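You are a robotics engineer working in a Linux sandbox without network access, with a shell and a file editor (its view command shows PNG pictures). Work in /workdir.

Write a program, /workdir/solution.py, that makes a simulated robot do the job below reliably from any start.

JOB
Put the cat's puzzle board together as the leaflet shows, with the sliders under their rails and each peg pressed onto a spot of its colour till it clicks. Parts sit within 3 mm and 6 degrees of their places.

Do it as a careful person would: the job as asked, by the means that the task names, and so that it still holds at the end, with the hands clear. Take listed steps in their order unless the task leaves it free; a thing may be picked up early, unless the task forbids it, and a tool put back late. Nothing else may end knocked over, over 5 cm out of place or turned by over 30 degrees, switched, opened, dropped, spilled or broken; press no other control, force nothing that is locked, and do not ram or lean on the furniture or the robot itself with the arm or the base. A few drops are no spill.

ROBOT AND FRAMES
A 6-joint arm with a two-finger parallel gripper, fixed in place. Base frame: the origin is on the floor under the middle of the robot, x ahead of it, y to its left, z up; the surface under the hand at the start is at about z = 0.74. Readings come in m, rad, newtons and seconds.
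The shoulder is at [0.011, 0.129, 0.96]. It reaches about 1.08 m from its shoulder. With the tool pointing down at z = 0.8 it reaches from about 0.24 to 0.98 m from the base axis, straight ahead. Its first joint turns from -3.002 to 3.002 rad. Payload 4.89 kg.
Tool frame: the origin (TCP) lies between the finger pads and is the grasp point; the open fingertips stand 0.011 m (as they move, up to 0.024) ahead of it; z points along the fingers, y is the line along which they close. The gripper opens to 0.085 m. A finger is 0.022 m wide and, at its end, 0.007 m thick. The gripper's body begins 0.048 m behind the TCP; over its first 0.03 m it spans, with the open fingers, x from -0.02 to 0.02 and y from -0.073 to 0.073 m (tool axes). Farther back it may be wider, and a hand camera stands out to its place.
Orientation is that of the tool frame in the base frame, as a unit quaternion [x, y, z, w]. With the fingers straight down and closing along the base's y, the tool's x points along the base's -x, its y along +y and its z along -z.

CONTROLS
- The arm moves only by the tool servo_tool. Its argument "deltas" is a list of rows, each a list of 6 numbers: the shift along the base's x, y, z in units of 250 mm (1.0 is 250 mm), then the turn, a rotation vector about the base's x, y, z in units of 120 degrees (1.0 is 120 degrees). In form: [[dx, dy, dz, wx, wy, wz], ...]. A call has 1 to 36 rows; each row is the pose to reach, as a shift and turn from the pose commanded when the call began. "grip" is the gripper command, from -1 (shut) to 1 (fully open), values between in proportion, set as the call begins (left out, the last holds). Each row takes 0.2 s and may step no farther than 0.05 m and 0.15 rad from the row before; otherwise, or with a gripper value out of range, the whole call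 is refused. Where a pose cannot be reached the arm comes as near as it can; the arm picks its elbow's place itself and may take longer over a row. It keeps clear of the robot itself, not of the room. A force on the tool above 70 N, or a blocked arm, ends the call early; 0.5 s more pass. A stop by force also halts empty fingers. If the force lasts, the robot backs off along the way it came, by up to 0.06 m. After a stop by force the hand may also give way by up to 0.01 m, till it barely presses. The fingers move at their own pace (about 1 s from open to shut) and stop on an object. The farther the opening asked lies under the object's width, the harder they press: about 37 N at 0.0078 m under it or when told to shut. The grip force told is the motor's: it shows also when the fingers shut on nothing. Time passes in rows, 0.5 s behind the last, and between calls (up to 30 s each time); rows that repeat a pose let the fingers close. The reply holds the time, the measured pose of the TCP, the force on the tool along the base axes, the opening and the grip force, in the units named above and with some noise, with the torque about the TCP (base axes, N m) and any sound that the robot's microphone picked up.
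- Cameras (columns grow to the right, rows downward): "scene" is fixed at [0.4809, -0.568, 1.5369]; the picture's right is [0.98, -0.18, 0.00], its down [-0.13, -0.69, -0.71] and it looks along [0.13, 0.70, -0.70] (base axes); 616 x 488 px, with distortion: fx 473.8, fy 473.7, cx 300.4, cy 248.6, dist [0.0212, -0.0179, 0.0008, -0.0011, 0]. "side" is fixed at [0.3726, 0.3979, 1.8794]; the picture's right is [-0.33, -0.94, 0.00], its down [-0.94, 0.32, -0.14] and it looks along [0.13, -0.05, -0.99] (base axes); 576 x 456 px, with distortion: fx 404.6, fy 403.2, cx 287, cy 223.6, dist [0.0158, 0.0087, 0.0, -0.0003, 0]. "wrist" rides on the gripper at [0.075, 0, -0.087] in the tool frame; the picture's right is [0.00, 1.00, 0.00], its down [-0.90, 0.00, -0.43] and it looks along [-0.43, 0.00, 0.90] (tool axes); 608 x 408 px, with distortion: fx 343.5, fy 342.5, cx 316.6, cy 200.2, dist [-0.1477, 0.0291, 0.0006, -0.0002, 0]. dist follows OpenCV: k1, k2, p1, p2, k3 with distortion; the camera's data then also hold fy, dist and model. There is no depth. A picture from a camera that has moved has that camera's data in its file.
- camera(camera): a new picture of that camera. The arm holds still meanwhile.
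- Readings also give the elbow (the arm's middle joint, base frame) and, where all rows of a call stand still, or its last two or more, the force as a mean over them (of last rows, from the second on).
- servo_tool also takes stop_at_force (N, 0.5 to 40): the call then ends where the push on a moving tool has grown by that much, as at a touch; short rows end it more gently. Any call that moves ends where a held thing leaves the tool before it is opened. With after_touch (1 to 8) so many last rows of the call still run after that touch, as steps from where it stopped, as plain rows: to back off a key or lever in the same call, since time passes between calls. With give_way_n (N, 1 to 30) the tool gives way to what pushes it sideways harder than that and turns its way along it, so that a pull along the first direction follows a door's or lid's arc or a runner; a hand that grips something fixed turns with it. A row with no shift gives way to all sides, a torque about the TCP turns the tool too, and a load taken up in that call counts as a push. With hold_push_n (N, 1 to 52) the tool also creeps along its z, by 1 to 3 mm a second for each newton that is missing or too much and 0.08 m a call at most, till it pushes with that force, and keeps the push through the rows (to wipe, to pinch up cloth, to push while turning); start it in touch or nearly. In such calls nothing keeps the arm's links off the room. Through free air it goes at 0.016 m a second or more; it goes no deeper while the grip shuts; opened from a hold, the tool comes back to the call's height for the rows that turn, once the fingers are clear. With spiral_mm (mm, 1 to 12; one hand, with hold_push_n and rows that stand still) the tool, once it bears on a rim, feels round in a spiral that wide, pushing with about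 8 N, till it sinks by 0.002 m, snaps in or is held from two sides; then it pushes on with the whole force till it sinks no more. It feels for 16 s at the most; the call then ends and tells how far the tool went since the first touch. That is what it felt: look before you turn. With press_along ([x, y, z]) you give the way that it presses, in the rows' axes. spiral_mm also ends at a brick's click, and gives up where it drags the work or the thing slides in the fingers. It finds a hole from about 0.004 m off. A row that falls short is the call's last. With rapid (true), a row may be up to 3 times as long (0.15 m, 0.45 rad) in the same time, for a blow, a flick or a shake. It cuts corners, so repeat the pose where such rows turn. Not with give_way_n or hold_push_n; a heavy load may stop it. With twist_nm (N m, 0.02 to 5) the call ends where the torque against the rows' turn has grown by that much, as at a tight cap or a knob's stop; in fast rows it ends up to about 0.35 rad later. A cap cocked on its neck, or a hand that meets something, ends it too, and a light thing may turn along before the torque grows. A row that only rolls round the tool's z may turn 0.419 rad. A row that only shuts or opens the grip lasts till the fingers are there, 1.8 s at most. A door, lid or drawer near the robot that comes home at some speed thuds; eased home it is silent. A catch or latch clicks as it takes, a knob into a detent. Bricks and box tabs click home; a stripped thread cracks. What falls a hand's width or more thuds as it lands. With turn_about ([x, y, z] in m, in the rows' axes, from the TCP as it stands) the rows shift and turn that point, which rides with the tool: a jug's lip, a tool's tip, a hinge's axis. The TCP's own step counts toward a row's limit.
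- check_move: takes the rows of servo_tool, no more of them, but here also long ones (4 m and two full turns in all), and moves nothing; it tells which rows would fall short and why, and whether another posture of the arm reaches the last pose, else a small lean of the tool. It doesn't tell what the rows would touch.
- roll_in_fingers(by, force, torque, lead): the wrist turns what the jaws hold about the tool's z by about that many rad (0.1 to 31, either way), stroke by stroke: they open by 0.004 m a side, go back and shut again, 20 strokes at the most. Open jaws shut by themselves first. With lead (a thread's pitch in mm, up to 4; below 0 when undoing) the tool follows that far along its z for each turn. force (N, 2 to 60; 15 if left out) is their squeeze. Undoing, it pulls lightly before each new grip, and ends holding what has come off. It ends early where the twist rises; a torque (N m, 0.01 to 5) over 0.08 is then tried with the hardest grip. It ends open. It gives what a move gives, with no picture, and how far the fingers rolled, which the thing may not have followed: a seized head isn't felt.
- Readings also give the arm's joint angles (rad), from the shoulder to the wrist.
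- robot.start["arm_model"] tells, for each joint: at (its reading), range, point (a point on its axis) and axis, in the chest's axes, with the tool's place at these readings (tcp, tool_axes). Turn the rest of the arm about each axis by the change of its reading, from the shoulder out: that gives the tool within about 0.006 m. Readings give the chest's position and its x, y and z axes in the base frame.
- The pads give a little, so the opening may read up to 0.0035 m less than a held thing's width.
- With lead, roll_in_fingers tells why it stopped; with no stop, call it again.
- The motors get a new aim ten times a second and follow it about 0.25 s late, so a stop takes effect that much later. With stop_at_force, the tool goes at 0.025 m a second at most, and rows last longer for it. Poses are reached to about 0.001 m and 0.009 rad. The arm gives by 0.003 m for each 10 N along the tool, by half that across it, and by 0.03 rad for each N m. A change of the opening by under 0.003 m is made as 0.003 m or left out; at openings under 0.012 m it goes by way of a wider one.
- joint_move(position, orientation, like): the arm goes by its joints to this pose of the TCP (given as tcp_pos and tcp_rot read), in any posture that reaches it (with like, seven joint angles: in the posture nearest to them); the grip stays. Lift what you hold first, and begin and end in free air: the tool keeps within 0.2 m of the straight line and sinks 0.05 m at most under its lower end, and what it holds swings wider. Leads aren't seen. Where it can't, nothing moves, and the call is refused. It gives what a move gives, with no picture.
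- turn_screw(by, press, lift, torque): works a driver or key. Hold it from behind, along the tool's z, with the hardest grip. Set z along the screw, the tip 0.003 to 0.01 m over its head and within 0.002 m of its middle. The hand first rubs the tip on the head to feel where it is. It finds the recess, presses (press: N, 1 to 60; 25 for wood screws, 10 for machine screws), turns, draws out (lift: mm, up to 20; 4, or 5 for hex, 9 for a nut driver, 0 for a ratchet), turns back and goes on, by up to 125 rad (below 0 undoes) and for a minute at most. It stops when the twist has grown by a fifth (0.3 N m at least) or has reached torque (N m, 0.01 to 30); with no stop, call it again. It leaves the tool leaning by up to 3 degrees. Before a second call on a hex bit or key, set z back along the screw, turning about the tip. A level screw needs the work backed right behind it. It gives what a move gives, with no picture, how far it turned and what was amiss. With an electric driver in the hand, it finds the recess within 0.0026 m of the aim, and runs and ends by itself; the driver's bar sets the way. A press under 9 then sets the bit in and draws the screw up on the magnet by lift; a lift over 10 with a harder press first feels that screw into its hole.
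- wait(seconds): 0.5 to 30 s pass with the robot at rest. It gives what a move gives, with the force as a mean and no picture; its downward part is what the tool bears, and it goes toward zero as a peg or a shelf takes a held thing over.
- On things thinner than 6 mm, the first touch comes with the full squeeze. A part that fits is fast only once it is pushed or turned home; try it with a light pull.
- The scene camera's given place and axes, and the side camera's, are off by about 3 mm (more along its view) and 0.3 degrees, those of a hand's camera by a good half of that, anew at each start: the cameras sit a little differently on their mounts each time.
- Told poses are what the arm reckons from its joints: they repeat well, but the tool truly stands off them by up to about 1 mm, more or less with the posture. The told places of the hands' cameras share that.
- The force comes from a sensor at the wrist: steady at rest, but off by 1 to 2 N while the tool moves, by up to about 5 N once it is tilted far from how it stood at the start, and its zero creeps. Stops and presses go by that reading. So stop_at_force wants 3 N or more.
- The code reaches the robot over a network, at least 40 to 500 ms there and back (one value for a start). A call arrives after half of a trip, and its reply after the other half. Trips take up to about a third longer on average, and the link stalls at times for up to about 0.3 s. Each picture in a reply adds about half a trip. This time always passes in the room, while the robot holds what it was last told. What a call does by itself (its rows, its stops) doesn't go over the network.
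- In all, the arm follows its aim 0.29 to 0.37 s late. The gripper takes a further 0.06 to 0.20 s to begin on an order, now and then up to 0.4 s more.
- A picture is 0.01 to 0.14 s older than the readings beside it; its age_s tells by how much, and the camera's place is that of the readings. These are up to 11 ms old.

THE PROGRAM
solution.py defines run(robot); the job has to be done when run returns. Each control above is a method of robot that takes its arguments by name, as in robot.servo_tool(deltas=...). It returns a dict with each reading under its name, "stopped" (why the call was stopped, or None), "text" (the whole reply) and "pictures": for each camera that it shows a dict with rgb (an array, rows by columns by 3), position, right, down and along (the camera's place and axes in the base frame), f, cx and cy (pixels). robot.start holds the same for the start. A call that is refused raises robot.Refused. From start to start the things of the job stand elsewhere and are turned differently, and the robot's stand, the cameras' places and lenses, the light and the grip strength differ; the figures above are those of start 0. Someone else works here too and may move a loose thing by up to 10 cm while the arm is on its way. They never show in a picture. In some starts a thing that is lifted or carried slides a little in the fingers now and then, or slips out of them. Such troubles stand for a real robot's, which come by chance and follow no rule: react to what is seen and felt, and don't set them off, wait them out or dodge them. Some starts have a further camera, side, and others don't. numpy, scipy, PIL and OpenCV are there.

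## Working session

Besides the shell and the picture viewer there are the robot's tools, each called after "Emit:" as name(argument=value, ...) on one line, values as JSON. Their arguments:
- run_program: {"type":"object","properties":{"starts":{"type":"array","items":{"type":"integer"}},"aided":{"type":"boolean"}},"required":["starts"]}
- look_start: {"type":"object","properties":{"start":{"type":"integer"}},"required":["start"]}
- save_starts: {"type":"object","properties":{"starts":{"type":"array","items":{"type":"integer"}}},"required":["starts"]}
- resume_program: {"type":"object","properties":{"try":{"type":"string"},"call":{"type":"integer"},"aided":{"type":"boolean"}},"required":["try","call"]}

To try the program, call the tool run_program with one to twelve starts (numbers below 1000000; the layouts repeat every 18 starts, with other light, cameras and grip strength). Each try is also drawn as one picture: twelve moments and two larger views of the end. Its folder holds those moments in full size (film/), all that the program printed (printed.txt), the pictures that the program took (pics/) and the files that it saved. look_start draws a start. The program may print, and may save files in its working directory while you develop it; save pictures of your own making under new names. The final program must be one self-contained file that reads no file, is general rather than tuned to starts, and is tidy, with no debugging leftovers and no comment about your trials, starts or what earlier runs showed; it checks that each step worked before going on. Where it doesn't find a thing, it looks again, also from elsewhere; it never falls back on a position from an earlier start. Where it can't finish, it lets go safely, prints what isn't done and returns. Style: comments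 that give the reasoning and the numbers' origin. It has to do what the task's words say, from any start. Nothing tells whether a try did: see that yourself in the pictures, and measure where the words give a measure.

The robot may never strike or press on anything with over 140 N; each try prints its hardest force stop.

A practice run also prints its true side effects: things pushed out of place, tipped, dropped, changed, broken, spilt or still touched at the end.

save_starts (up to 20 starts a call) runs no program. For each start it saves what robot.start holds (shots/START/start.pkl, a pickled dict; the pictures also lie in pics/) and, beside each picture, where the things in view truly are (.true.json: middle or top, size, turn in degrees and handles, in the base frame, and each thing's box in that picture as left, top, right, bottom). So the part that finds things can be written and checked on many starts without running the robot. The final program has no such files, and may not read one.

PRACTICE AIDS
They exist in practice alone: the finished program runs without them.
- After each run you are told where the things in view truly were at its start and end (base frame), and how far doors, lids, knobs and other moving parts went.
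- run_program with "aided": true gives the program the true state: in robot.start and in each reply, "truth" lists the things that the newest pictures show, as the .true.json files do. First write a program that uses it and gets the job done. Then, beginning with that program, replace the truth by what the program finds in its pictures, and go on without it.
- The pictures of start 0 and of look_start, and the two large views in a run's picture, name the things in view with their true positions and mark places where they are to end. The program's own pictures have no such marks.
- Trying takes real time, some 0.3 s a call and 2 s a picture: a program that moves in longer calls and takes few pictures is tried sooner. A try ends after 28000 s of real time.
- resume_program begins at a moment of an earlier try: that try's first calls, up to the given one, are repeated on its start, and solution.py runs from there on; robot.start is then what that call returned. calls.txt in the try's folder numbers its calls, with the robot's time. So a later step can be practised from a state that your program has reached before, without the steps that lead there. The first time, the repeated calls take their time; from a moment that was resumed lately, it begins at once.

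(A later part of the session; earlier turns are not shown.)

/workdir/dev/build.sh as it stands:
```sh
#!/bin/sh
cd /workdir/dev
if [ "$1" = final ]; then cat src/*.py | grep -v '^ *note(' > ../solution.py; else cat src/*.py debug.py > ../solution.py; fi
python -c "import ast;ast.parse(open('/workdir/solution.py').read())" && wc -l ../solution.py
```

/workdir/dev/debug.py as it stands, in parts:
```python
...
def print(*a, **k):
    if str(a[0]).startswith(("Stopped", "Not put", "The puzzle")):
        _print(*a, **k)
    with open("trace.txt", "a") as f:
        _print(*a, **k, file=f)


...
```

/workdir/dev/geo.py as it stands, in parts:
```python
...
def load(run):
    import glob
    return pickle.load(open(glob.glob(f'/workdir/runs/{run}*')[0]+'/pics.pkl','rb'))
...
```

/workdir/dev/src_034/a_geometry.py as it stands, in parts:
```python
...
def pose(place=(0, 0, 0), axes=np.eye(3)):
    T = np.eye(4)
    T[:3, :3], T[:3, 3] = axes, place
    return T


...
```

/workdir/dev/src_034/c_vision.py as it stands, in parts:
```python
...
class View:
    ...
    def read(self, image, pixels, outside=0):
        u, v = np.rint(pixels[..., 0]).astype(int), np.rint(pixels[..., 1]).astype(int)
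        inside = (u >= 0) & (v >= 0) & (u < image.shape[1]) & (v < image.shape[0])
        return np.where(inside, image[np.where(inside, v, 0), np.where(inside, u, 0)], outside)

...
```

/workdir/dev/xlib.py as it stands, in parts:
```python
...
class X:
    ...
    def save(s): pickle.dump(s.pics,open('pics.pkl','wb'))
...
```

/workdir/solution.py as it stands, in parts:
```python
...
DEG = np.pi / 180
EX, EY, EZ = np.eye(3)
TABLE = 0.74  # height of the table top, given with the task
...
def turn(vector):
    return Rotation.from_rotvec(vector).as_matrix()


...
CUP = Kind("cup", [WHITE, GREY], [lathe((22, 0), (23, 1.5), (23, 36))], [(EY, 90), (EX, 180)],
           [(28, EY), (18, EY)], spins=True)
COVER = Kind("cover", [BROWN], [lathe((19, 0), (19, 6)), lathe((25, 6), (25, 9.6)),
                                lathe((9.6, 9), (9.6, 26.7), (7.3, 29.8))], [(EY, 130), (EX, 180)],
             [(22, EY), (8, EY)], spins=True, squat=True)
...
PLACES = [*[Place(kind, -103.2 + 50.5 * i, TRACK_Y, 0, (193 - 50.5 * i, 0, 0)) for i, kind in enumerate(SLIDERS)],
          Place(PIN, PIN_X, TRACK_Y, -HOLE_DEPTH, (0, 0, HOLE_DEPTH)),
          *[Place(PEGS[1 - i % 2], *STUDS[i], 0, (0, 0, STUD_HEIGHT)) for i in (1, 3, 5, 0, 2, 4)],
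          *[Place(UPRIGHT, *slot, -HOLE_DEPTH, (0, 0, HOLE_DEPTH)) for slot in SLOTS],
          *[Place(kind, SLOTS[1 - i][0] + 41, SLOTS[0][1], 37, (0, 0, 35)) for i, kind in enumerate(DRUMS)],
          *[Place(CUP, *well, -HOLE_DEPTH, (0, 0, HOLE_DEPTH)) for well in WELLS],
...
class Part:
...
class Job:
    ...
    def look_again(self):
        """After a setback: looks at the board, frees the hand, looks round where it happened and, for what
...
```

```bash
cd /workdir/dev; python - <<'E'
import re
L=open('/workdir/runs/037_start77777/trace.txt').read().splitlines()
idx=[i for i,l in enumerate(L) if '# pressed' in l]
for i in idx[:4]:
    j=max(k for k in range(i) if '# held' in L[k])
    for l in L[j:i+3]:
        l=re.sub(r'mean force: \[.*?\]','',l);l=re.sub(r'; the commanded pose.*','',l);l=l.replace('the force on the tool changed by as much as was asked','FORCE');print(re.sub(r'\s+',' ',l)[:200])
    print()
E
```

```text
 # held d=[ 1.6 -0.6 0.5] r=[-0. -0.1 0. ] 1.0 -1.62 -0.29 -0.53
 139 t=283.8 rows 1 p=[689.4 107.4 835.3] F=[0.4, 0.3, 0.3] o=22.0/44.9 
 KEYS ['stopped', 'text', 'time', 'tcp_pos', 'tcp_rot', 'ft_force', 'wrist_torque', 'opening', 'finger_force', 'joint angles', 'elbow', "joints allow a turn about the tool's z of", 'chest position', '
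 140 t=286.8 rows 11 {'stop_at_force': 18} p=[690.1 107.9 796.2] F=[-0.1, 0.3, 1.0] o=22.0/45.1 heard: snap | stopped in row 11: FORCE
 # touch d=[1.2 0.4 0.1] r=[0. 0. 0.]
 141 t=288.2 rows 3 {'stop_at_force': 40} p=[689.9 107.9 796.2] F=[-3.1, 1.9, 26.8] o=22.0/44.8 
 # pressed True d=[1. 0.4 0.1] r=[0. 0. 0.]
 142 t=290.1 rows 1 {'grip': -0.2} p=[689.9 107.9 796.2] F=[0.9, 0.1, 0.0] o=33.6/0.0 
 143 t=291.4 rows 2 p=[689.2 107.5 809.1] F=[0.7, -0.2, 0.0] o=33.6/0.1 

 # held d=[ 1. -0.4 0.3] r=[-0. -0.1 -0. ] 1.0 -1.03 -0.25 -0.27
 177 t=351.8 rows 1 p=[676.7 33.4 834.9] F=[0.4, 0.0, 0.2] o=22.0/44.9 
 178 t=354.4 rows 11 {'stop_at_force': 18} p=[676.7 33.8 806. ] F=[0.2, -0.2, -0.1] o=22.0/44.8 stopped in row 9: FORCE
 # touch d=[ 0.1 -0.4 9.6] r=[-0. 0. 0.]
 179 t=355.7 rows 2 p=[676.7 33.6 811.1] F=[0.8, 0.0, -0.6] o=22.0/44.4 
 180 t=357.3 rows 6 {'stop_at_force': 18} p=[675.9 32.7 805.9] F=[0.5, -0.5, 1.0] o=22.0/44.7 stopped in row 4: FORCE
 # touch d=[-0.7 -1.5 9.5] r=[0. 0. 0.]
 181 t=358.6 rows 2 p=[678.1 34.3 810.8] F=[0.6, -0.2, -0.6] o=22.0/45.4 
 182 t=360.4 rows 6 {'stop_at_force': 18} p=[677.2 34.5 796.2] F=[0.9, 0.2, -8.8] o=21.5/44.8 heard: snap | stopped in row 5: FORCE
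 # touch d=[ 0.6 0.3 -0.2] r=[0. 0. 0.]
 183 t=361.9 rows 3 {'stop_at_force': 40} p=[677.9 33.9 795.3] F=[-5.7, 0.6, 13.9] o=21.5/44.4 
 # pressed True d=[ 1.3 -0.3 -1.1] r=[0. 0. 0.]
 184 t=364.2 rows 1 {'grip': -0.21} p=[677.9 33.9 795.3] F=[0.3, 0.3, 0.6] o=33.6/0.0 
 185 t=365.4 rows 2 p=[677.5 33.7 813.4] F=[0.7, 0.0, -0.4] o=33.6/0.0 

 # held d=[-0.2 -1. 0.4] r=[-0. -0. -0.] 1.0 -0.93 -0.3 -0.44
 220 t=428.5 rows 1 p=[663.1 -38.2 830.8] F=[0.6, 0.0, -0.1] o=21.5/45.1 
 221 t=431.3 rows 11 {'stop_at_force': 18} p=[662.9 -38.2 792.7] F=[0.3, 0.0, -7.2] o=21.5/44.6 heard: snap | stopped in row 10: FORCE
 # touch d=[-0.5 0. 1.4] r=[-0. 0. -0.]
 222 t=432.8 rows 3 {'stop_at_force': 40} p=[663.5 -38.5 791.1] F=[-6.0, 2.1, 17.3] o=21.5/45.0 
 # pressed True d=[ 0.1 -0.3 -0.2] r=[-0. 0. -0.]
 223 t=434.9 rows 1 {'grip': -0.21} p=[663.5 -38.5 791.1] F=[0.6, 0.3, 0.1] o=33.6/0.0 
 224 t=436.1 rows 2 p=[663.5 -38.4 807.6] F=[0.6, 0.1, 0.1] o=33.6/0.1 

 # held d=[0.6 0.3 0.6] r=[-0.1 0. 0. ] 0.89 -0.66 -0.28 -0.55
 259 t=501.8 rows 1 p=[696. 140.9 843.3] F=[0.6, -0.3, -0.2] o=21.2/45.0 
 260 t=504.4 rows 11 {'stop_at_force': 18} p=[695.5 141.2 814. ] F=[0.2, -0.3, 1.1] o=21.2/44.0 stopped in row 9: FORCE
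 # touch d=[-0.2 -0.4 10.4] r=[-0. 0. -0.]
 261 t=505.7 rows 2 p=[695.4 141.3 818.9] F=[0.5, -0.5, -0.6] o=21.2/45.0 
 262 t=507.4 rows 7 {'stop_at_force': 18} p=[695.2 141.2 814. ] F=[0.4, -0.2, 0.7] o=21.2/45.3 stopped in row 5: FORCE
 # touch d=[-0.5 -0.4 10.4] r=[ 0. 0. -0.]
 263 t=508.7 rows 2 p=[697. 140.1 819. ] F=[0.4, 0.0, -0.4] o=21.2/44.8 
 264 t=510.4 rows 7 {'stop_at_force': 18} p=[697.2 140.2 813.9] F=[-0.3, -0.5, 1.5] o=21.2/45.2 stopped in row 5: FORCE
 # touch d=[ 1.5 -1.4 10.3] r=[ 0. 0. -0.]
 265 t=511.6 rows 2 p=[696.6 141.8 818.8] F=[0.4, -0.5, -0.3] o=21.2/44.9 
 266 t=513.4 rows 7 {'stop_at_force': 18} p=[697.2 141.7 813.9] F=[0.2, -0.2, 0.9] o=21.2/44.4 stopped in row 5: FORCE
 # touch d=[ 1.5 0.1 10.3] r=[ 0. 0. -0.]
 267 t=514.6 rows 2 p=[695.3 143.2 818.8] F=[0.6, -0.3, -0.4] o=21.2/44.8 
 268 t=516.8 rows 7 {'stop_at_force': 18} p=[696.8 143.5 804. ] F=[3.6, 1.2, 1.1] o=21.2/45.2 heard: snap | stopped in row 7: FORCE
 # touch d=[1.1 1.9 0.4] r=[ 0. 0. -0.]
 269 t=518.2 rows 3 {'stop_at_force': 40} p=[697.2 143.5 803.9] F=[-1.7, 0.8, 26.7] o=21.2/44.5 
 # pressed True d=[1.5 1.9 0.3] r=[ 0. 0. -0.]
 270 t=520.5 rows 1 {'grip': -0.22} p=[697.2 143.5 803.8] F=[0.6, -0.5, -0.1] o=33.6/0.1 
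 271 t=521.8 rows 2 p=[696. 143.4 816.6] F=[0.6, -0.2, -0.5] o=33.6/0.1 
```

```bash
cd /workdir/dev; awk '$4!="camera"{d=$2-p; printf "%s:%.1f ", $1, d} $4=="camera"{printf "| "} {p=$2}' ../runs/035_start4006/calls.txt | grep -o "6[6-9][0-9]:.*" | cut -c1-900; echo; grep -h -A1 "# head " ../runs/0*/trace.txt ../runs/0*/printed.txt 2>/dev/null | grep "# head" | head -20;  grep -h "# head pressed" ../runs/0*/trace.txt ../runs/0*/printed.txt 2>/dev/null | head -20; python - <<'E'
import pickle,numpy as np
L=pickle.load(open('/workdir/runs/037_start4006/log.pkl','rb'))
e=L[-1]; print(e.keys(), e['mount'][:3,3], e['glare'], e['leaflet'][:3,3])
E
```

```text
660:2.3 | 662:4.0 | 664:5.3 665:1.2 | 667:1.6 668:1.3 669:1.8 670:2.3 671:1.3 672:5.3 673:1.2 674:1.3 | 676:1.4 677:4.0 678:1.4 679:1.2 680:1.1 681:2.5 | 683:4.0 | 685:3.7 | 687:2.1 688:1.2 689:1.7 690:1.6 691:1.4 692:4.7 693:1.4 694:3.3 | 696:3.8 | 698:3.6 | 700:3.3 | 702:3.6 | 704:3.8 | 706:4.3 707:3.1 | 709:3.0 | 711:3.0 | 713:2.4 | 715:3.0 | 717:3.2 | 719:5.6 720:5.2 721:1.1 | 723:3.6 | 725:3.8 | 727:5.1 | 729:3.8 | 731:3.7 | 733:1.7 734:3.6 | 736:3.7 | 738:3.8 | 740:5.4 | 742:3.8 | 744:3.7 | 746:1.7 747:3.7 | 749:3.8 | 751:3.6 | 753:5.8 | 755:3.8 | 757:3.7 | 759:1.8 760:3.9 | 762:3.6 | 764:3.9 | 766:5.6 | 768:3.8 | 770:3.6 | 772:1.8 773:4.0 | 775:3.9 | 777:3.8 | 779:5.9 | 781:3.8 | 783:3.6 784:1.3 | 786:1.7 787:1.1 788:4.3 | 790:3.8 | 792:3.8 | 794:6.2 | 796:3.8 797:1.3 | 799:1.2 800:3.4 | 802:1.7 803:4.7 | 805:3.6 | 807:3.7 | 809:6.1 | 811:3.8 812:1.3 | 814:1.2 815:3.5 | 817:1.8 81

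  # head  d=[ 0.7 -0.1  4.8] r=[0. 0. 0.]
  # head pressed True d=[ 0.7 -0.4 -0.5] r=[0. 0. 0.]
  # head  d=[-0.2  0.  -4.7] r=[0. 0. 0.]
  # head pressed False d=[-0.2  0.  -4.7] r=[0. 0. 0.]
  # head  d=[-0.1 -0.2 -4.9] r=[0. 0. 0.]
  # head pressed False d=[-0.1 -0.2 -4.9] r=[0. 0. 0.]
  # head  d=[ 0.6 -0.4  5. ] r=[0. 0. 0.]
  # head pressed True d=[ 2.  -1.2 -0.8] r=[0. 0. 0.]
  # head  d=[ 0.3 -0.3  5.1] r=[0. 0. 0.]
  # head pressed True d=[ 0.5 -0.5 -0.8] r=[0. 0. 0.]
  # head  d=[ 0.  -0.1  4.8] r=[0. 0. 0.]
  # head pressed True d=[ 1.6 -0.5 -0.7] r=[0. 0. 0.]
  # head  d=[ 0.6 -0.   5.2] r=[0. 0. 0.]
  # head pressed True d=[1.6 0.3 0.4] r=[0. 0. 0.]
  # head  d=[-0.1  0.   5.5] r=[0. 0. 0.]
  # head pressed True d=[ 0.6  2.3 -0.7] r=[0. 0. 0.]
  # head  d=[ 0.7 -0.3  4.5] r=[0. 0. 0.]
  # head pressed True d=[ 1.1 -0.  -0.3] r=[0. 0. 0.]
  # head  d=[0.8 0.2 1.2] r=[0. 0. 0.]
  # head pressed False d=[ 1.9 -1.4  0.7] r=[0. 0. 0.]
  # head pressed True d=[ 0.7 -0.4 -0.5] r=[0. 0. 0.]
  # head pressed False d=[-0.2  0.  -4.7] r=[0. 0. 0.]
  # head pressed False d=[-0.1 -0.2 -4.9] r=[0. 0. 0.]
  # head pressed True d=[ 2.  -1.2 -0.8] r=[0. 0. 0.]
  # head pressed True d=[ 0.5 -0.5 -0.8] r=[0. 0. 0.]
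  # head pressed True d=[ 1.6 -0.5 -0.7] r=[0. 0. 0.]
  # head pressed True d=[1.6 0.3 0.4] r=[0. 0. 0.]
  # head pressed True d=[ 0.6  2.3 -0.7] r=[0. 0. 0.]
  # head pressed True d=[ 1.1 -0.  -0.3] r=[0. 0. 0.]
  # head pressed False d=[ 1.9 -1.4  0.7] r=[0. 0. 0.]
  # head pressed True d=[ 0.8 -0.1 -0.6] r=[0. 0. 0.]
dict_keys(['n', 'cam', 'opening', 'truth', 'board', 'mount', 'glare', 'leaflet', 'parts', 'held', 'held_i']) [ 0.00025071  0.0018107  -0.00257326] 0.0137226153165102 [ 0.98830643 -0.02225721  0.74      ]
```

```bash
cd /workdir/dev; grep -l "head pressed False d=\[ 1.9" ../runs/0*/trace.txt ../runs/0*/printed.txt; f=$(grep -l "head pressed False d=\[ 1.9" ../runs/0*/trace.txt ../runs/0*/printed.txt | head -1); n=$(grep -n "head pressed False d=\[ 1.9" $f | cut -d: -f1); sed -n "$((n-24)),$((n+8))p" $f | sed 's/mean force: \[[^]]*\]//; s/; the commanded pose.*//; s/the force on the tool changed by as much as was asked/FORCE/' | cut -c1-190
cat > mk_resume.py <<'E'
"""Harness: rebuilds the program's knowledge for start 4006 at the cup's slip and goes on from there."""
import pickle,base64,zlib,sys,numpy as np
L=pickle.load(open('/workdir/runs/037_start4006/log.pkl','rb')); maps=pickle.load(open('/workdir/runs/037_start4006/maps.pkl','rb'))
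e=L[-1]
blob=base64.b64encode(zlib.compress(pickle.dumps(dict(mount=e['mount'].tolist(),glare=e['glare'],leaflet=e['leaflet'].tolist(),table=bytes(maps[0]),tall=bytes(maps[1]))))).decode()
open('/workdir/solution.py','a').write(f'''

def _survey(self):
    import base64, zlib
    s = _pk.loads(zlib.decompress(base64.b64decode("{blob}")))
    w = self.world
    self.camera.mount, self.camera.glare, w.leaflet = np.array(s["mount"]), s["glare"], np.array(s["leaflet"])
    w.table, w.tall = (np.unpackbits(np.frombuffer(s[k], np.uint8))[:w.table.size].reshape(w.table.shape) > 0 for k in ("table", "tall"))
    w.board = pose((0.7893, -0.0005, TABLE), turn(EZ * -90 * DEG))
    w.parts = [Part(p.kind, w.board @ p.pose, p) for p in PLACES[:15]]
    w.parts += [Part(k, pose((x, y, TABLE))) for k, x, y in ((CUP, 0.625, 0.347), (COVER, 0.879, -0.319), (COVER, 0.716, -0.238))]
    self.looks = 6
    self.doubt = self.arm.pose[:3, 3]
    self.look_again()


Job.survey = _survey
ROUNDS = 4
''')
E
./build.sh && python mk_resume.py
```

```text
../runs/008_start0/printed.txt
  435 t=871.4 rows 1 {'grip': -1.0} p=[788.1  25.4 780.1] F=[0.4, 0.3, -0.6] o=21.1/37.2 
  436 t=872.6 rows 1  p=[788.   25.4 798.1] F=[0.4, -0.4, -1.7] o=21.1/36.8 
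  437 t=876.9 rows 17  p=[753.3 288.2 890.8] F=[-0.1, -0.1, -1.0] o=20.9/36.4 
  438 t=878.5 rows 3  p=[753.2 288.2 843.1] F=[0.2, -0.2, -1.2] o=20.9/36.8 
  439 picture
  # TRUE held orange peg d=[  7.9 -71.9 -38. ] in tool [ 61.8 -37.7  38. ] tilt 5 for 0
  # in hand orange peg d=[-0.5 -0.1  3.7] r=[-1.9  0.6 -0. ] 0.4
  # board  d=[0.  0.2 0. ] r=[0. 0. 0.] 0.96 168.0
  440 t=880.3 rows 1  p=[753.1 288.3 827.4] F=[-0.2, 0.3, -0.4] o=20.9/36.7 
  441 t=882.2 rows 7 {'stop_at_force': 6} p=[753.2 288.3 814.2] F=[0.4, 0.5, -0.5] o=21.1/36.9 stopped in row 5: FORCE
  # touch  d=[-0.2 -0.2 10.1] r=[0. 0. 0.]
  442 t=893.2 rows 10 {'hold_push_n': 15, 'spiral_mm': 3} p=[755.3 291.7 808.7] F=[0.1, 0.1, -0.2] o=21.1/37.0  | the tool went since the first touch: [0.0018, 0.0036, -0.0053] | stopped in 
  # pushed  d=[1.9 3.2 4.6] r=[-0.9  1.6 -0.2]
  443 t=895.0 rows 4 {'stop_at_force': 40} p=[755.1 292.  805.4] F=[-7.9, -2.0, 26.8] o=21.1/37.0 
  # pressed False d=[1.7 3.5 1.3] r=[-0.9  1.6 -0.2]
  444 t=896.2 rows 1  p=[755.1 292.  805.4] F=[-7.7, -1.8, 26.4] o=21.1/37.2 
  445 t=898.6 rows 1 {'grip': -0.22} p=[755.1 292.  805.3] F=[-0.1, 0.1, -1.1] o=33.6/0.0 
  446 t=900.0 rows 2  p=[755.2 291.7 816.8] F=[0.2, -0.2, -1.0] o=33.6/0.0 
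  447 t=901.1 rows 1  p=[755.  292.1 830.6] F=[0.1, 0.2, -1.1] o=33.6/0.1 
  448 t=902.3 rows 1  p=[754.5 288.5 872.6] F=[0.6, 0.0, -0.7] o=33.6/0.0 
  449 t=904.0 rows 1 {'grip': -1.0} p=[754.6 288.6 872.2] F=[0.4, 0.0, -1.1] o=0.0/29.9 
  450 t=906.5 rows 7 {'stop_at_force': 6} p=[754.8 288.8 847.4] F=[0.5, -0.4, 0.0] o=0.0/26.7 stopped in row 7: FORCE
  # head  d=[0.8 0.2 1.2] r=[0. 0. 0.]
  451 t=909.4 rows 10 {'hold_push_n': 52} p=[755.9 287.2 846.9] F=[-8.4, -6.9, 51.8] o=0.0/27.3 
  # head pressed False d=[ 1.9 -1.4  0.7] r=[0. 0. 0.]
  452 t=910.8 rows 2  p=[754.5 288.4 846.6] F=[0.6, -0.6, 3.2] o=0.0/26.6 heard: snap
  453 t=912.1 rows 2  p=[755.  287.1 869.3] F=[0.4, -0.3, -1.2] o=0.0/29.8 
  454 t=913.7 rows 3 {'grip': 1.0} p=[750.5 286.8 879.3] F=[-0.2, -0.5, -0.9] o=72.7/0.1 
  455 picture
  456 t=918.3 rows 15 {'grip': 1.0} p=[750.5 297.3 879.1] F=[0.1, -0.2, -0.9] o=85.2/0.1 
  457 picture
  # board  d=[ 0.2 -0.1  0. ] r=[0. 0. 0.] 0.99 427.0
  # judge orange peg d=[-0.1  0.2  2.1] r=[ 3.9  4.3 -0. ] 0.89 3.35
1986 ../solution.py
```

Emit:
resume_program(try="runs/035_start4006", call=692, aided=true)

```text
start 4006: the program ran to its end; ended at 1453 s after 54 calls; force stops 0; side effects: none; picture: runs/038_start4006/film.png
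truly, at the start (base frame, m): puzzle board middle [0.79, 0.0, 0.758], turned -90.0 degrees; red slider middle [0.833, -0.508, 0.753], turned -101.0 degrees; yellow slider middle [0.615, -0.212, 0.753], turned -72.0 degrees; blue slider middle [1.039, -0.406, 0.753], turned -120.0 degrees; stop pin middle [0.819, -0.201, 0.761], turned -172.0 degrees; notched upright middle [0.581, 0.077, 0.782], turned -59.0 degrees; notched upright middle [0.868, 0.221, 0.782], turned -129.0 degrees; notched upright middle [0.804, 0.301, 0.782], turned -36.0 degrees; green treat drum middle [0.988, 0.317, 0.759], turned 35.0 degrees; purple treat drum middle [0.725, 0.226, 0.759], turned -20.0 degrees; treat cup middle [0.62, 0.163, 0.758], turned -177.0 degrees; cup cover middle [0.879, -0.319, 0.755], turned 15.0 degrees; treat cup middle [0.625, 0.347, 0.758], turned -27.0 degrees; cup cover middle [0.716, -0.238, 0.755], turned -89.0 degrees; tall orange peg middle [0.931, -0.127, 0.75], turned -86.0 degrees; short teal peg middle [0.604, -0.125, 0.75], turned -124.0 degrees
truly, at the end (base frame, m): puzzle board middle [0.789, 0.0, 0.758], turned -90.0 degrees; red slider middle [0.726, 0.103, 0.777], turned -91.0 degrees; yellow slider middle [0.725, 0.053, 0.777], turned -91.0 degrees; blue slider middle [0.725, 0.002, 0.777], turned -90.0 degrees; stop pin middle [0.725, -0.048, 0.768], turned -158.0 degrees; notched upright middle [0.854, 0.128, 0.789], turned -90.0 degrees; notched upright middle [0.853, 0.046, 0.789], turned -90.0 degrees; notched upright middle [0.853, -0.036, 0.789], turned 90.0 degrees; green treat drum middle [0.854, 0.087, 0.819], turned -90.0 degrees; purple treat drum middle [0.852, 0.004, 0.819], turned 90.0 degrees; treat cup middle [0.848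, -0.117, 0.776], turned -88.0 degrees; cup cover middle [0.879, -0.319, 0.755], turned 15.0 degrees; treat cup middle [0.625, 0.347, 0.758], turned -27.0 degrees; cup cover middle [0.716, -0.238, 0.755], turned -89.0 degrees; tall orange peg middle [0.791, 0.061, 0.793], turned 99.0 degrees; short teal peg middle [0.791, 0.024, 0.781], turned 168.0 degrees
Stopped: too many setbacks
Not put in: teal peg, cup, cover, cover
```

```bash
cd /workdir/dev; cp final_034.py ../solution.py; grep -v "picture$\| t=" ../runs/038_start4006/trace.txt | cut -c1-150 | head -75; ls ../runs/038_start4006/pics | grep png | head -12 | tr '\n' ' '; mkdir -p keep4006; cp ../runs/038_start4006/pics/* ../runs/038_start4006/log.pkl keep4006/
```

```text
  # board  d=[-0.3 -0.4  0. ] r=[ 0.   0.  -0.2] 0.72 450.0
  # presence red slider [ 97. 100.]
  # judge red slider d=[ 0.6 -0.9  0. ] r=[0. 0. 0.] 0.94 0.6
  # presence yellow slider [97. 94. 97.]
  # judge yellow slider d=[ 0.7 -2.1  0. ] r=[0. 0. 0.] 0.85 0.67
  # presence blue slider [100.  91. 100.]
  # judge blue slider d=[0.5 0.  0. ] r=[0. 0. 0.] 0.76 0.47
  # presence stop pin [100. 100.  98.]
  # judge stop pin d=[ 0.5 -0.  -0.6] r=[-0. -0.  0.] 0.7 -0.56
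  # presence teal peg [100. 100. 100.]
  # presence teal peg [100. 100. 100.]
  # presence teal peg [100. 100. 100.]
  # presence orange peg [100. 100. 100.]
  # presence orange peg [100. 100. 100.]
  # presence orange peg [100. 100. 100.]
  # presence upright [ 84. 100. 100.]
  # judge upright d=[0.5 0.3 0.2] r=[0. 0. 0.] 0.71 0.2
  # presence upright [ 79. 100.  95.]
  # judge upright d=[-0.   0.5  0.9] r=[0. 0. 0.] 0.51 0.92
  # presence upright [94. 80. 67.]
  # judge upright d=[0.  0.1 0.9] r=[0. 0. 0.] 0.6 0.93
  # presence purple drum [96. 98. 98.]
  # judge purple drum d=[1.  1.5 0.3] r=[ 8.7 -0.   0. ] 0.82 0.1
  # presence green drum [98. 98.]
  # judge green drum d=[ 0.1 15.2  6.8] r=[51.2 -0.  -0. ] 0.72 -0.28
  # presence cup [ 98. 100. 100.]
  # judge cup d=[-0.6 -2.4  8. ] r=[-0. -0.  0.] 0.43 8.02
  # board  d=[0.2 0.2 0. ] r=[ 0.   0.  -0.1] 0.99 393.0
  # presence red slider [100. 100.]
  # judge red slider d=[0.5 0.1 0. ] r=[0. 0. 0.] 0.53 0.51
  # presence yellow slider [97. 86.]
  # judge yellow slider d=[0.7 0.2 0. ] r=[0. 0. 0.] 0.98 0.66
  # presence blue slider [97. 97.]
  # judge blue slider d=[ 0.5 -1.1  0. ] r=[0. 0. 0.] 0.82 0.45
  # presence stop pin [100. 100. 100.]
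  # judge stop pin d=[ 0.3 -0.4 -0.3] r=[-0. -0.  0.] 0.66 -0.29
  # presence teal peg [100.   0.]
  # presence teal peg [100. 100.  98.]
  # presence teal peg [100. 100. 100.]
  # presence orange peg [100.]
  # presence orange peg [100. 100. 100.]
  # presence orange peg [100. 100. 100.]
  # presence upright []
  # presence upright [100.  95.  56.]
  # judge upright d=[-1.7  0.2 -0.1] r=[0. 0. 0.] 0.56 -0.13
  # presence upright [ 87. 100.  96.]
  # judge upright d=[-0.1 -0.2  0.4] r=[0. 0. 0.] 0.78 0.36
  # presence purple drum [98. 94. 96.]
  # judge purple drum d=[ 0.9  1.8 -0. ] r=[9.2 0.  0. ] 0.81 -0.27
  # presence green drum [98. 96.]
  # judge green drum d=[-1.5 15.1  6.5] r=[50.8 -0.   0. ] 0.66 -0.51
  # presence cup [100. 100. 100.]
  # judge cup d=[-1.2 -1.1  6.4] r=[-0. -0.  0.] 0.27 6.4
  # presence teal peg [100.   0.]
  # new stop pin at [ 669.1 -376.4  749. ] tilt 90 0.38 0.79 0.0
  # new stop pin at [1085.2 -317.6  749. ] tilt 90 0.38 0.79 0.0
  # new teal peg at [791.5  97.1 764. ] tilt 0 0.99 0.84 1.0
Setback: no teal peg can be got at
  # board  d=[-0.  -0.1  0. ] r=[0. 0. 0.] 0.99 381.0
  # presence red slider [100.  97. 100.]
  # judge red slider d=[ 0.8 -0.1  0. ] r=[0. 0. 0.] 0.95 0.84
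  # presence yellow slider [100.  91.  97.]
  # judge yellow slider d=[ 0.8 -3.1  0. ] r=[0. 0. 0.] 0.85 0.82
  # presence blue slider [100.  89. 100.]
  # judge blue slider d=[0.1 0.  0. ] r=[0. 0. 0.] 0.79 0.14
  # presence stop pin [100. 100. 100.]
  # judge stop pin d=[ 0.4  0.1 -0.3] r=[-0. -0.  0.] 0.73 -0.26
  # presence teal peg [100. 100. 100.]
  # presence teal peg [100. 100. 100.]
  # presence orange peg [100. 100.]
  # presence orange peg [100. 100. 100.]
  # presence orange peg [100. 100. 100.]
  # presence upright [ 69. 100.]
  # judge upright d=[ 0.4 -0.  -0.4] r=[0. 0. 0.] 0.56 -0.36
  # presence upright [79. 93. 98.]
754_wrist.png 756_wrist.png 758_wrist.png 760_wrist.png 762_wrist.png 765_wrist.png 768_wrist.png 770_wrist.png 772_wrist.png 774_wrist.png 776_wrist.png 778_wrist.png 
```

```bash
cd /workdir/dev; python - <<'E'
from PIL import Image
ims=[Image.open(f'keep4006/{k}_wrist.png') for k in (760,762,765)]
M=Image.new('RGB',(608*3,408))
for i,im in enumerate(ims): M.paste(im,(608*i,0))
M.save('v/m4006.png')
import re,glob,numpy as np,collections
D=collections.defaultdict(list); P=collections.defaultdict(list)
for f in glob.glob('/workdir/runs/03[37]_start*/trace.txt'):
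    for l in open(f):
        m=re.match(r'  # judge (.*?) d=\[(.*?)\] r=\[(.*?)\] (\S+) (\S+)',l)
        if m: D[m[1].split()[-1]].append((float(m[4]),float(m[5])))
        m=re.match(r'  # presence (.*?) \[(.*?)\]',l)
        if m and len(m[2].split())>1: P[m[1]].append(np.array(m[2].split(),float))
for k,v in D.items():
    v=np.array(v); print(k,len(v),'agree',np.percentile(v[:,0],[0,2,10,50]).round(2),'out',np.percentile(v[:,1],[0,2,50,98,100]).round(1))
for k,v in P.items():
    print(k,len(v),'lowest means',[x.astype(int).tolist() for x in sorted(v,key=np.mean)[:7]])
E
sed -n '/^def hand_shape/,/^def hand(/p;/^def hand(/,$p' src/b_shapes.py; grep -n "LENS" src/b_shapes.py
```

```text
slider 147 agree [0.   0.48 0.62 0.79] out [-1.7 -1.2  0.2  1.6  2. ]
pin 45 agree [0.58 0.59 0.59 0.67] out [-1.1 -0.8 -0.1  0.6  0.6]
upright 96 agree [0.27 0.48 0.54 0.8 ] out [-1.2 -1.1  0.   1.3 16.6]
drum 59 agree [0.68 0.7  0.75 0.82] out [-1.4 -1.2  0.1  0.9  0.9]
cup 36 agree [0. 0. 0. 1.] out [-6.4 -6.4 -0.   0.3  0.3]
cover 56 agree [0.48 0.53 0.6  0.74] out [-1.3 -1.1 -0.4  0.2  0.7]
red slider 52 lowest means [[0, 0, 0], [0, 0, 0], [97, 88], [97, 94], [94, 97], [100, 91], [94, 97]]
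yellow slider 50 lowest means [[91, 83, 83], [83, 91], [83, 91], [86, 91], [89, 91, 86], [86, 94], [97, 94, 80]]
blue slider 45 lowest means [[94, 91], [94, 94], [91, 97], [94, 94], [97, 91], [94, 94], [100, 83, 100]]
stop pin 45 lowest means [[94, 92, 100], [92, 94, 100], [100, 100, 94], [96, 100, 98], [100, 100, 94], [100, 96, 100], [100, 98, 100]]
teal peg 129 lowest means [[0, 0, 0], [0, 0, 0], [0, 0, 0], [0, 0, 0], [0, 0, 0], [89, 100], [89, 100, 100]]
orange peg 113 lowest means [[0, 0, 0], [0, 0, 0], [0, 0, 0], [0, 0, 0], [0, 0, 0], [69, 0, 0], [65, 100]]
upright 96 lowest means [[0, 0, 0], [67, 65], [42, 93], [81, 57], [43, 100], [43, 100], [46, 100]]
purple drum 30 lowest means [[89, 91, 80], [91, 89, 94], [92, 94, 92], [95, 94, 92], [94, 94], [100, 90, 94], [97, 96, 94]]
green drum 29 lowest means [[94, 91, 85], [87, 96], [94, 91, 91], [91, 94], [98, 87], [100, 82, 96], [98, 93, 94]]
cup 36 lowest means [[0, 0], [0, 0, 0], [0, 0, 0], [0, 0, 0], [0, 0, 0], [0, 0, 0], [0, 0]]
cover 56 lowest means [[92, 83, 83], [90, 92], [100, 94], [100, 94], [100, 96], [100, 100, 96], [96, 100, 100]]
def hand_shape(opening_mm):
    """Convex pieces of the hand in the tool frame (fingers first), and their planes."""
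    h, tip = opening_mm / 2, tip_lead(opening_mm * MM) / MM
    finger = [block((-11, 11), (h, h + 7.5), (tip - 38, tip)),
              slab((-13, 13), [(h + 2, tip - 8), (h + 10.5, tip - 8), (h + 30, tip - 47), (h + 30, tip - 57),
                               (h + 2, tip - 52)]),
              slab((-19.5, 19.5), [(h + 3, tip - 39), (h + 13, tip - 41), (20, -82), (7, -76)]),
              slab((-12, 12), [(h + 31, tip - 46), (h + 20, tip - 50), (25, -85), (68, -93), (67, -60)])]
    body = [block((-30, 30), (-38, 38), (-90, -64)), lathe((42, -300), (42, -84), sides=8),
            block((-15, 15), (-15, 15), (-28, 2)) @ LENS_AXES.T + LENS,
            np.vstack([block((72, 84), (-6, 6), (-112, -100)), block((35,), (-6, 6), (-140, -125))]),
            block((-60, -35), (-22, 22), (-132, -88))]
    pieces = [p * (1, side, 1) for p in finger for side in (1, -1)] + body
    return pieces, walls(pieces)


def hand(opening):
def hand(opening):
    return hand_shape(int(round(np.clip(opening, 0, OPEN) / MM)))
244:LENS = np.array([0.075, 0, -0.0868])  # the hand camera in the tool frame, given with the task
245:LENS_AXES = Rotation.from_matrix(np.array([[0, 1, 0], [-0.9025, 0, -0.4308], [-0.4308, 0, 0.9025]]).T).as_matrix()
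264:            block((-15, 15), (-15, 15), (-28, 2)) @ LENS_AXES.T + LENS,
```

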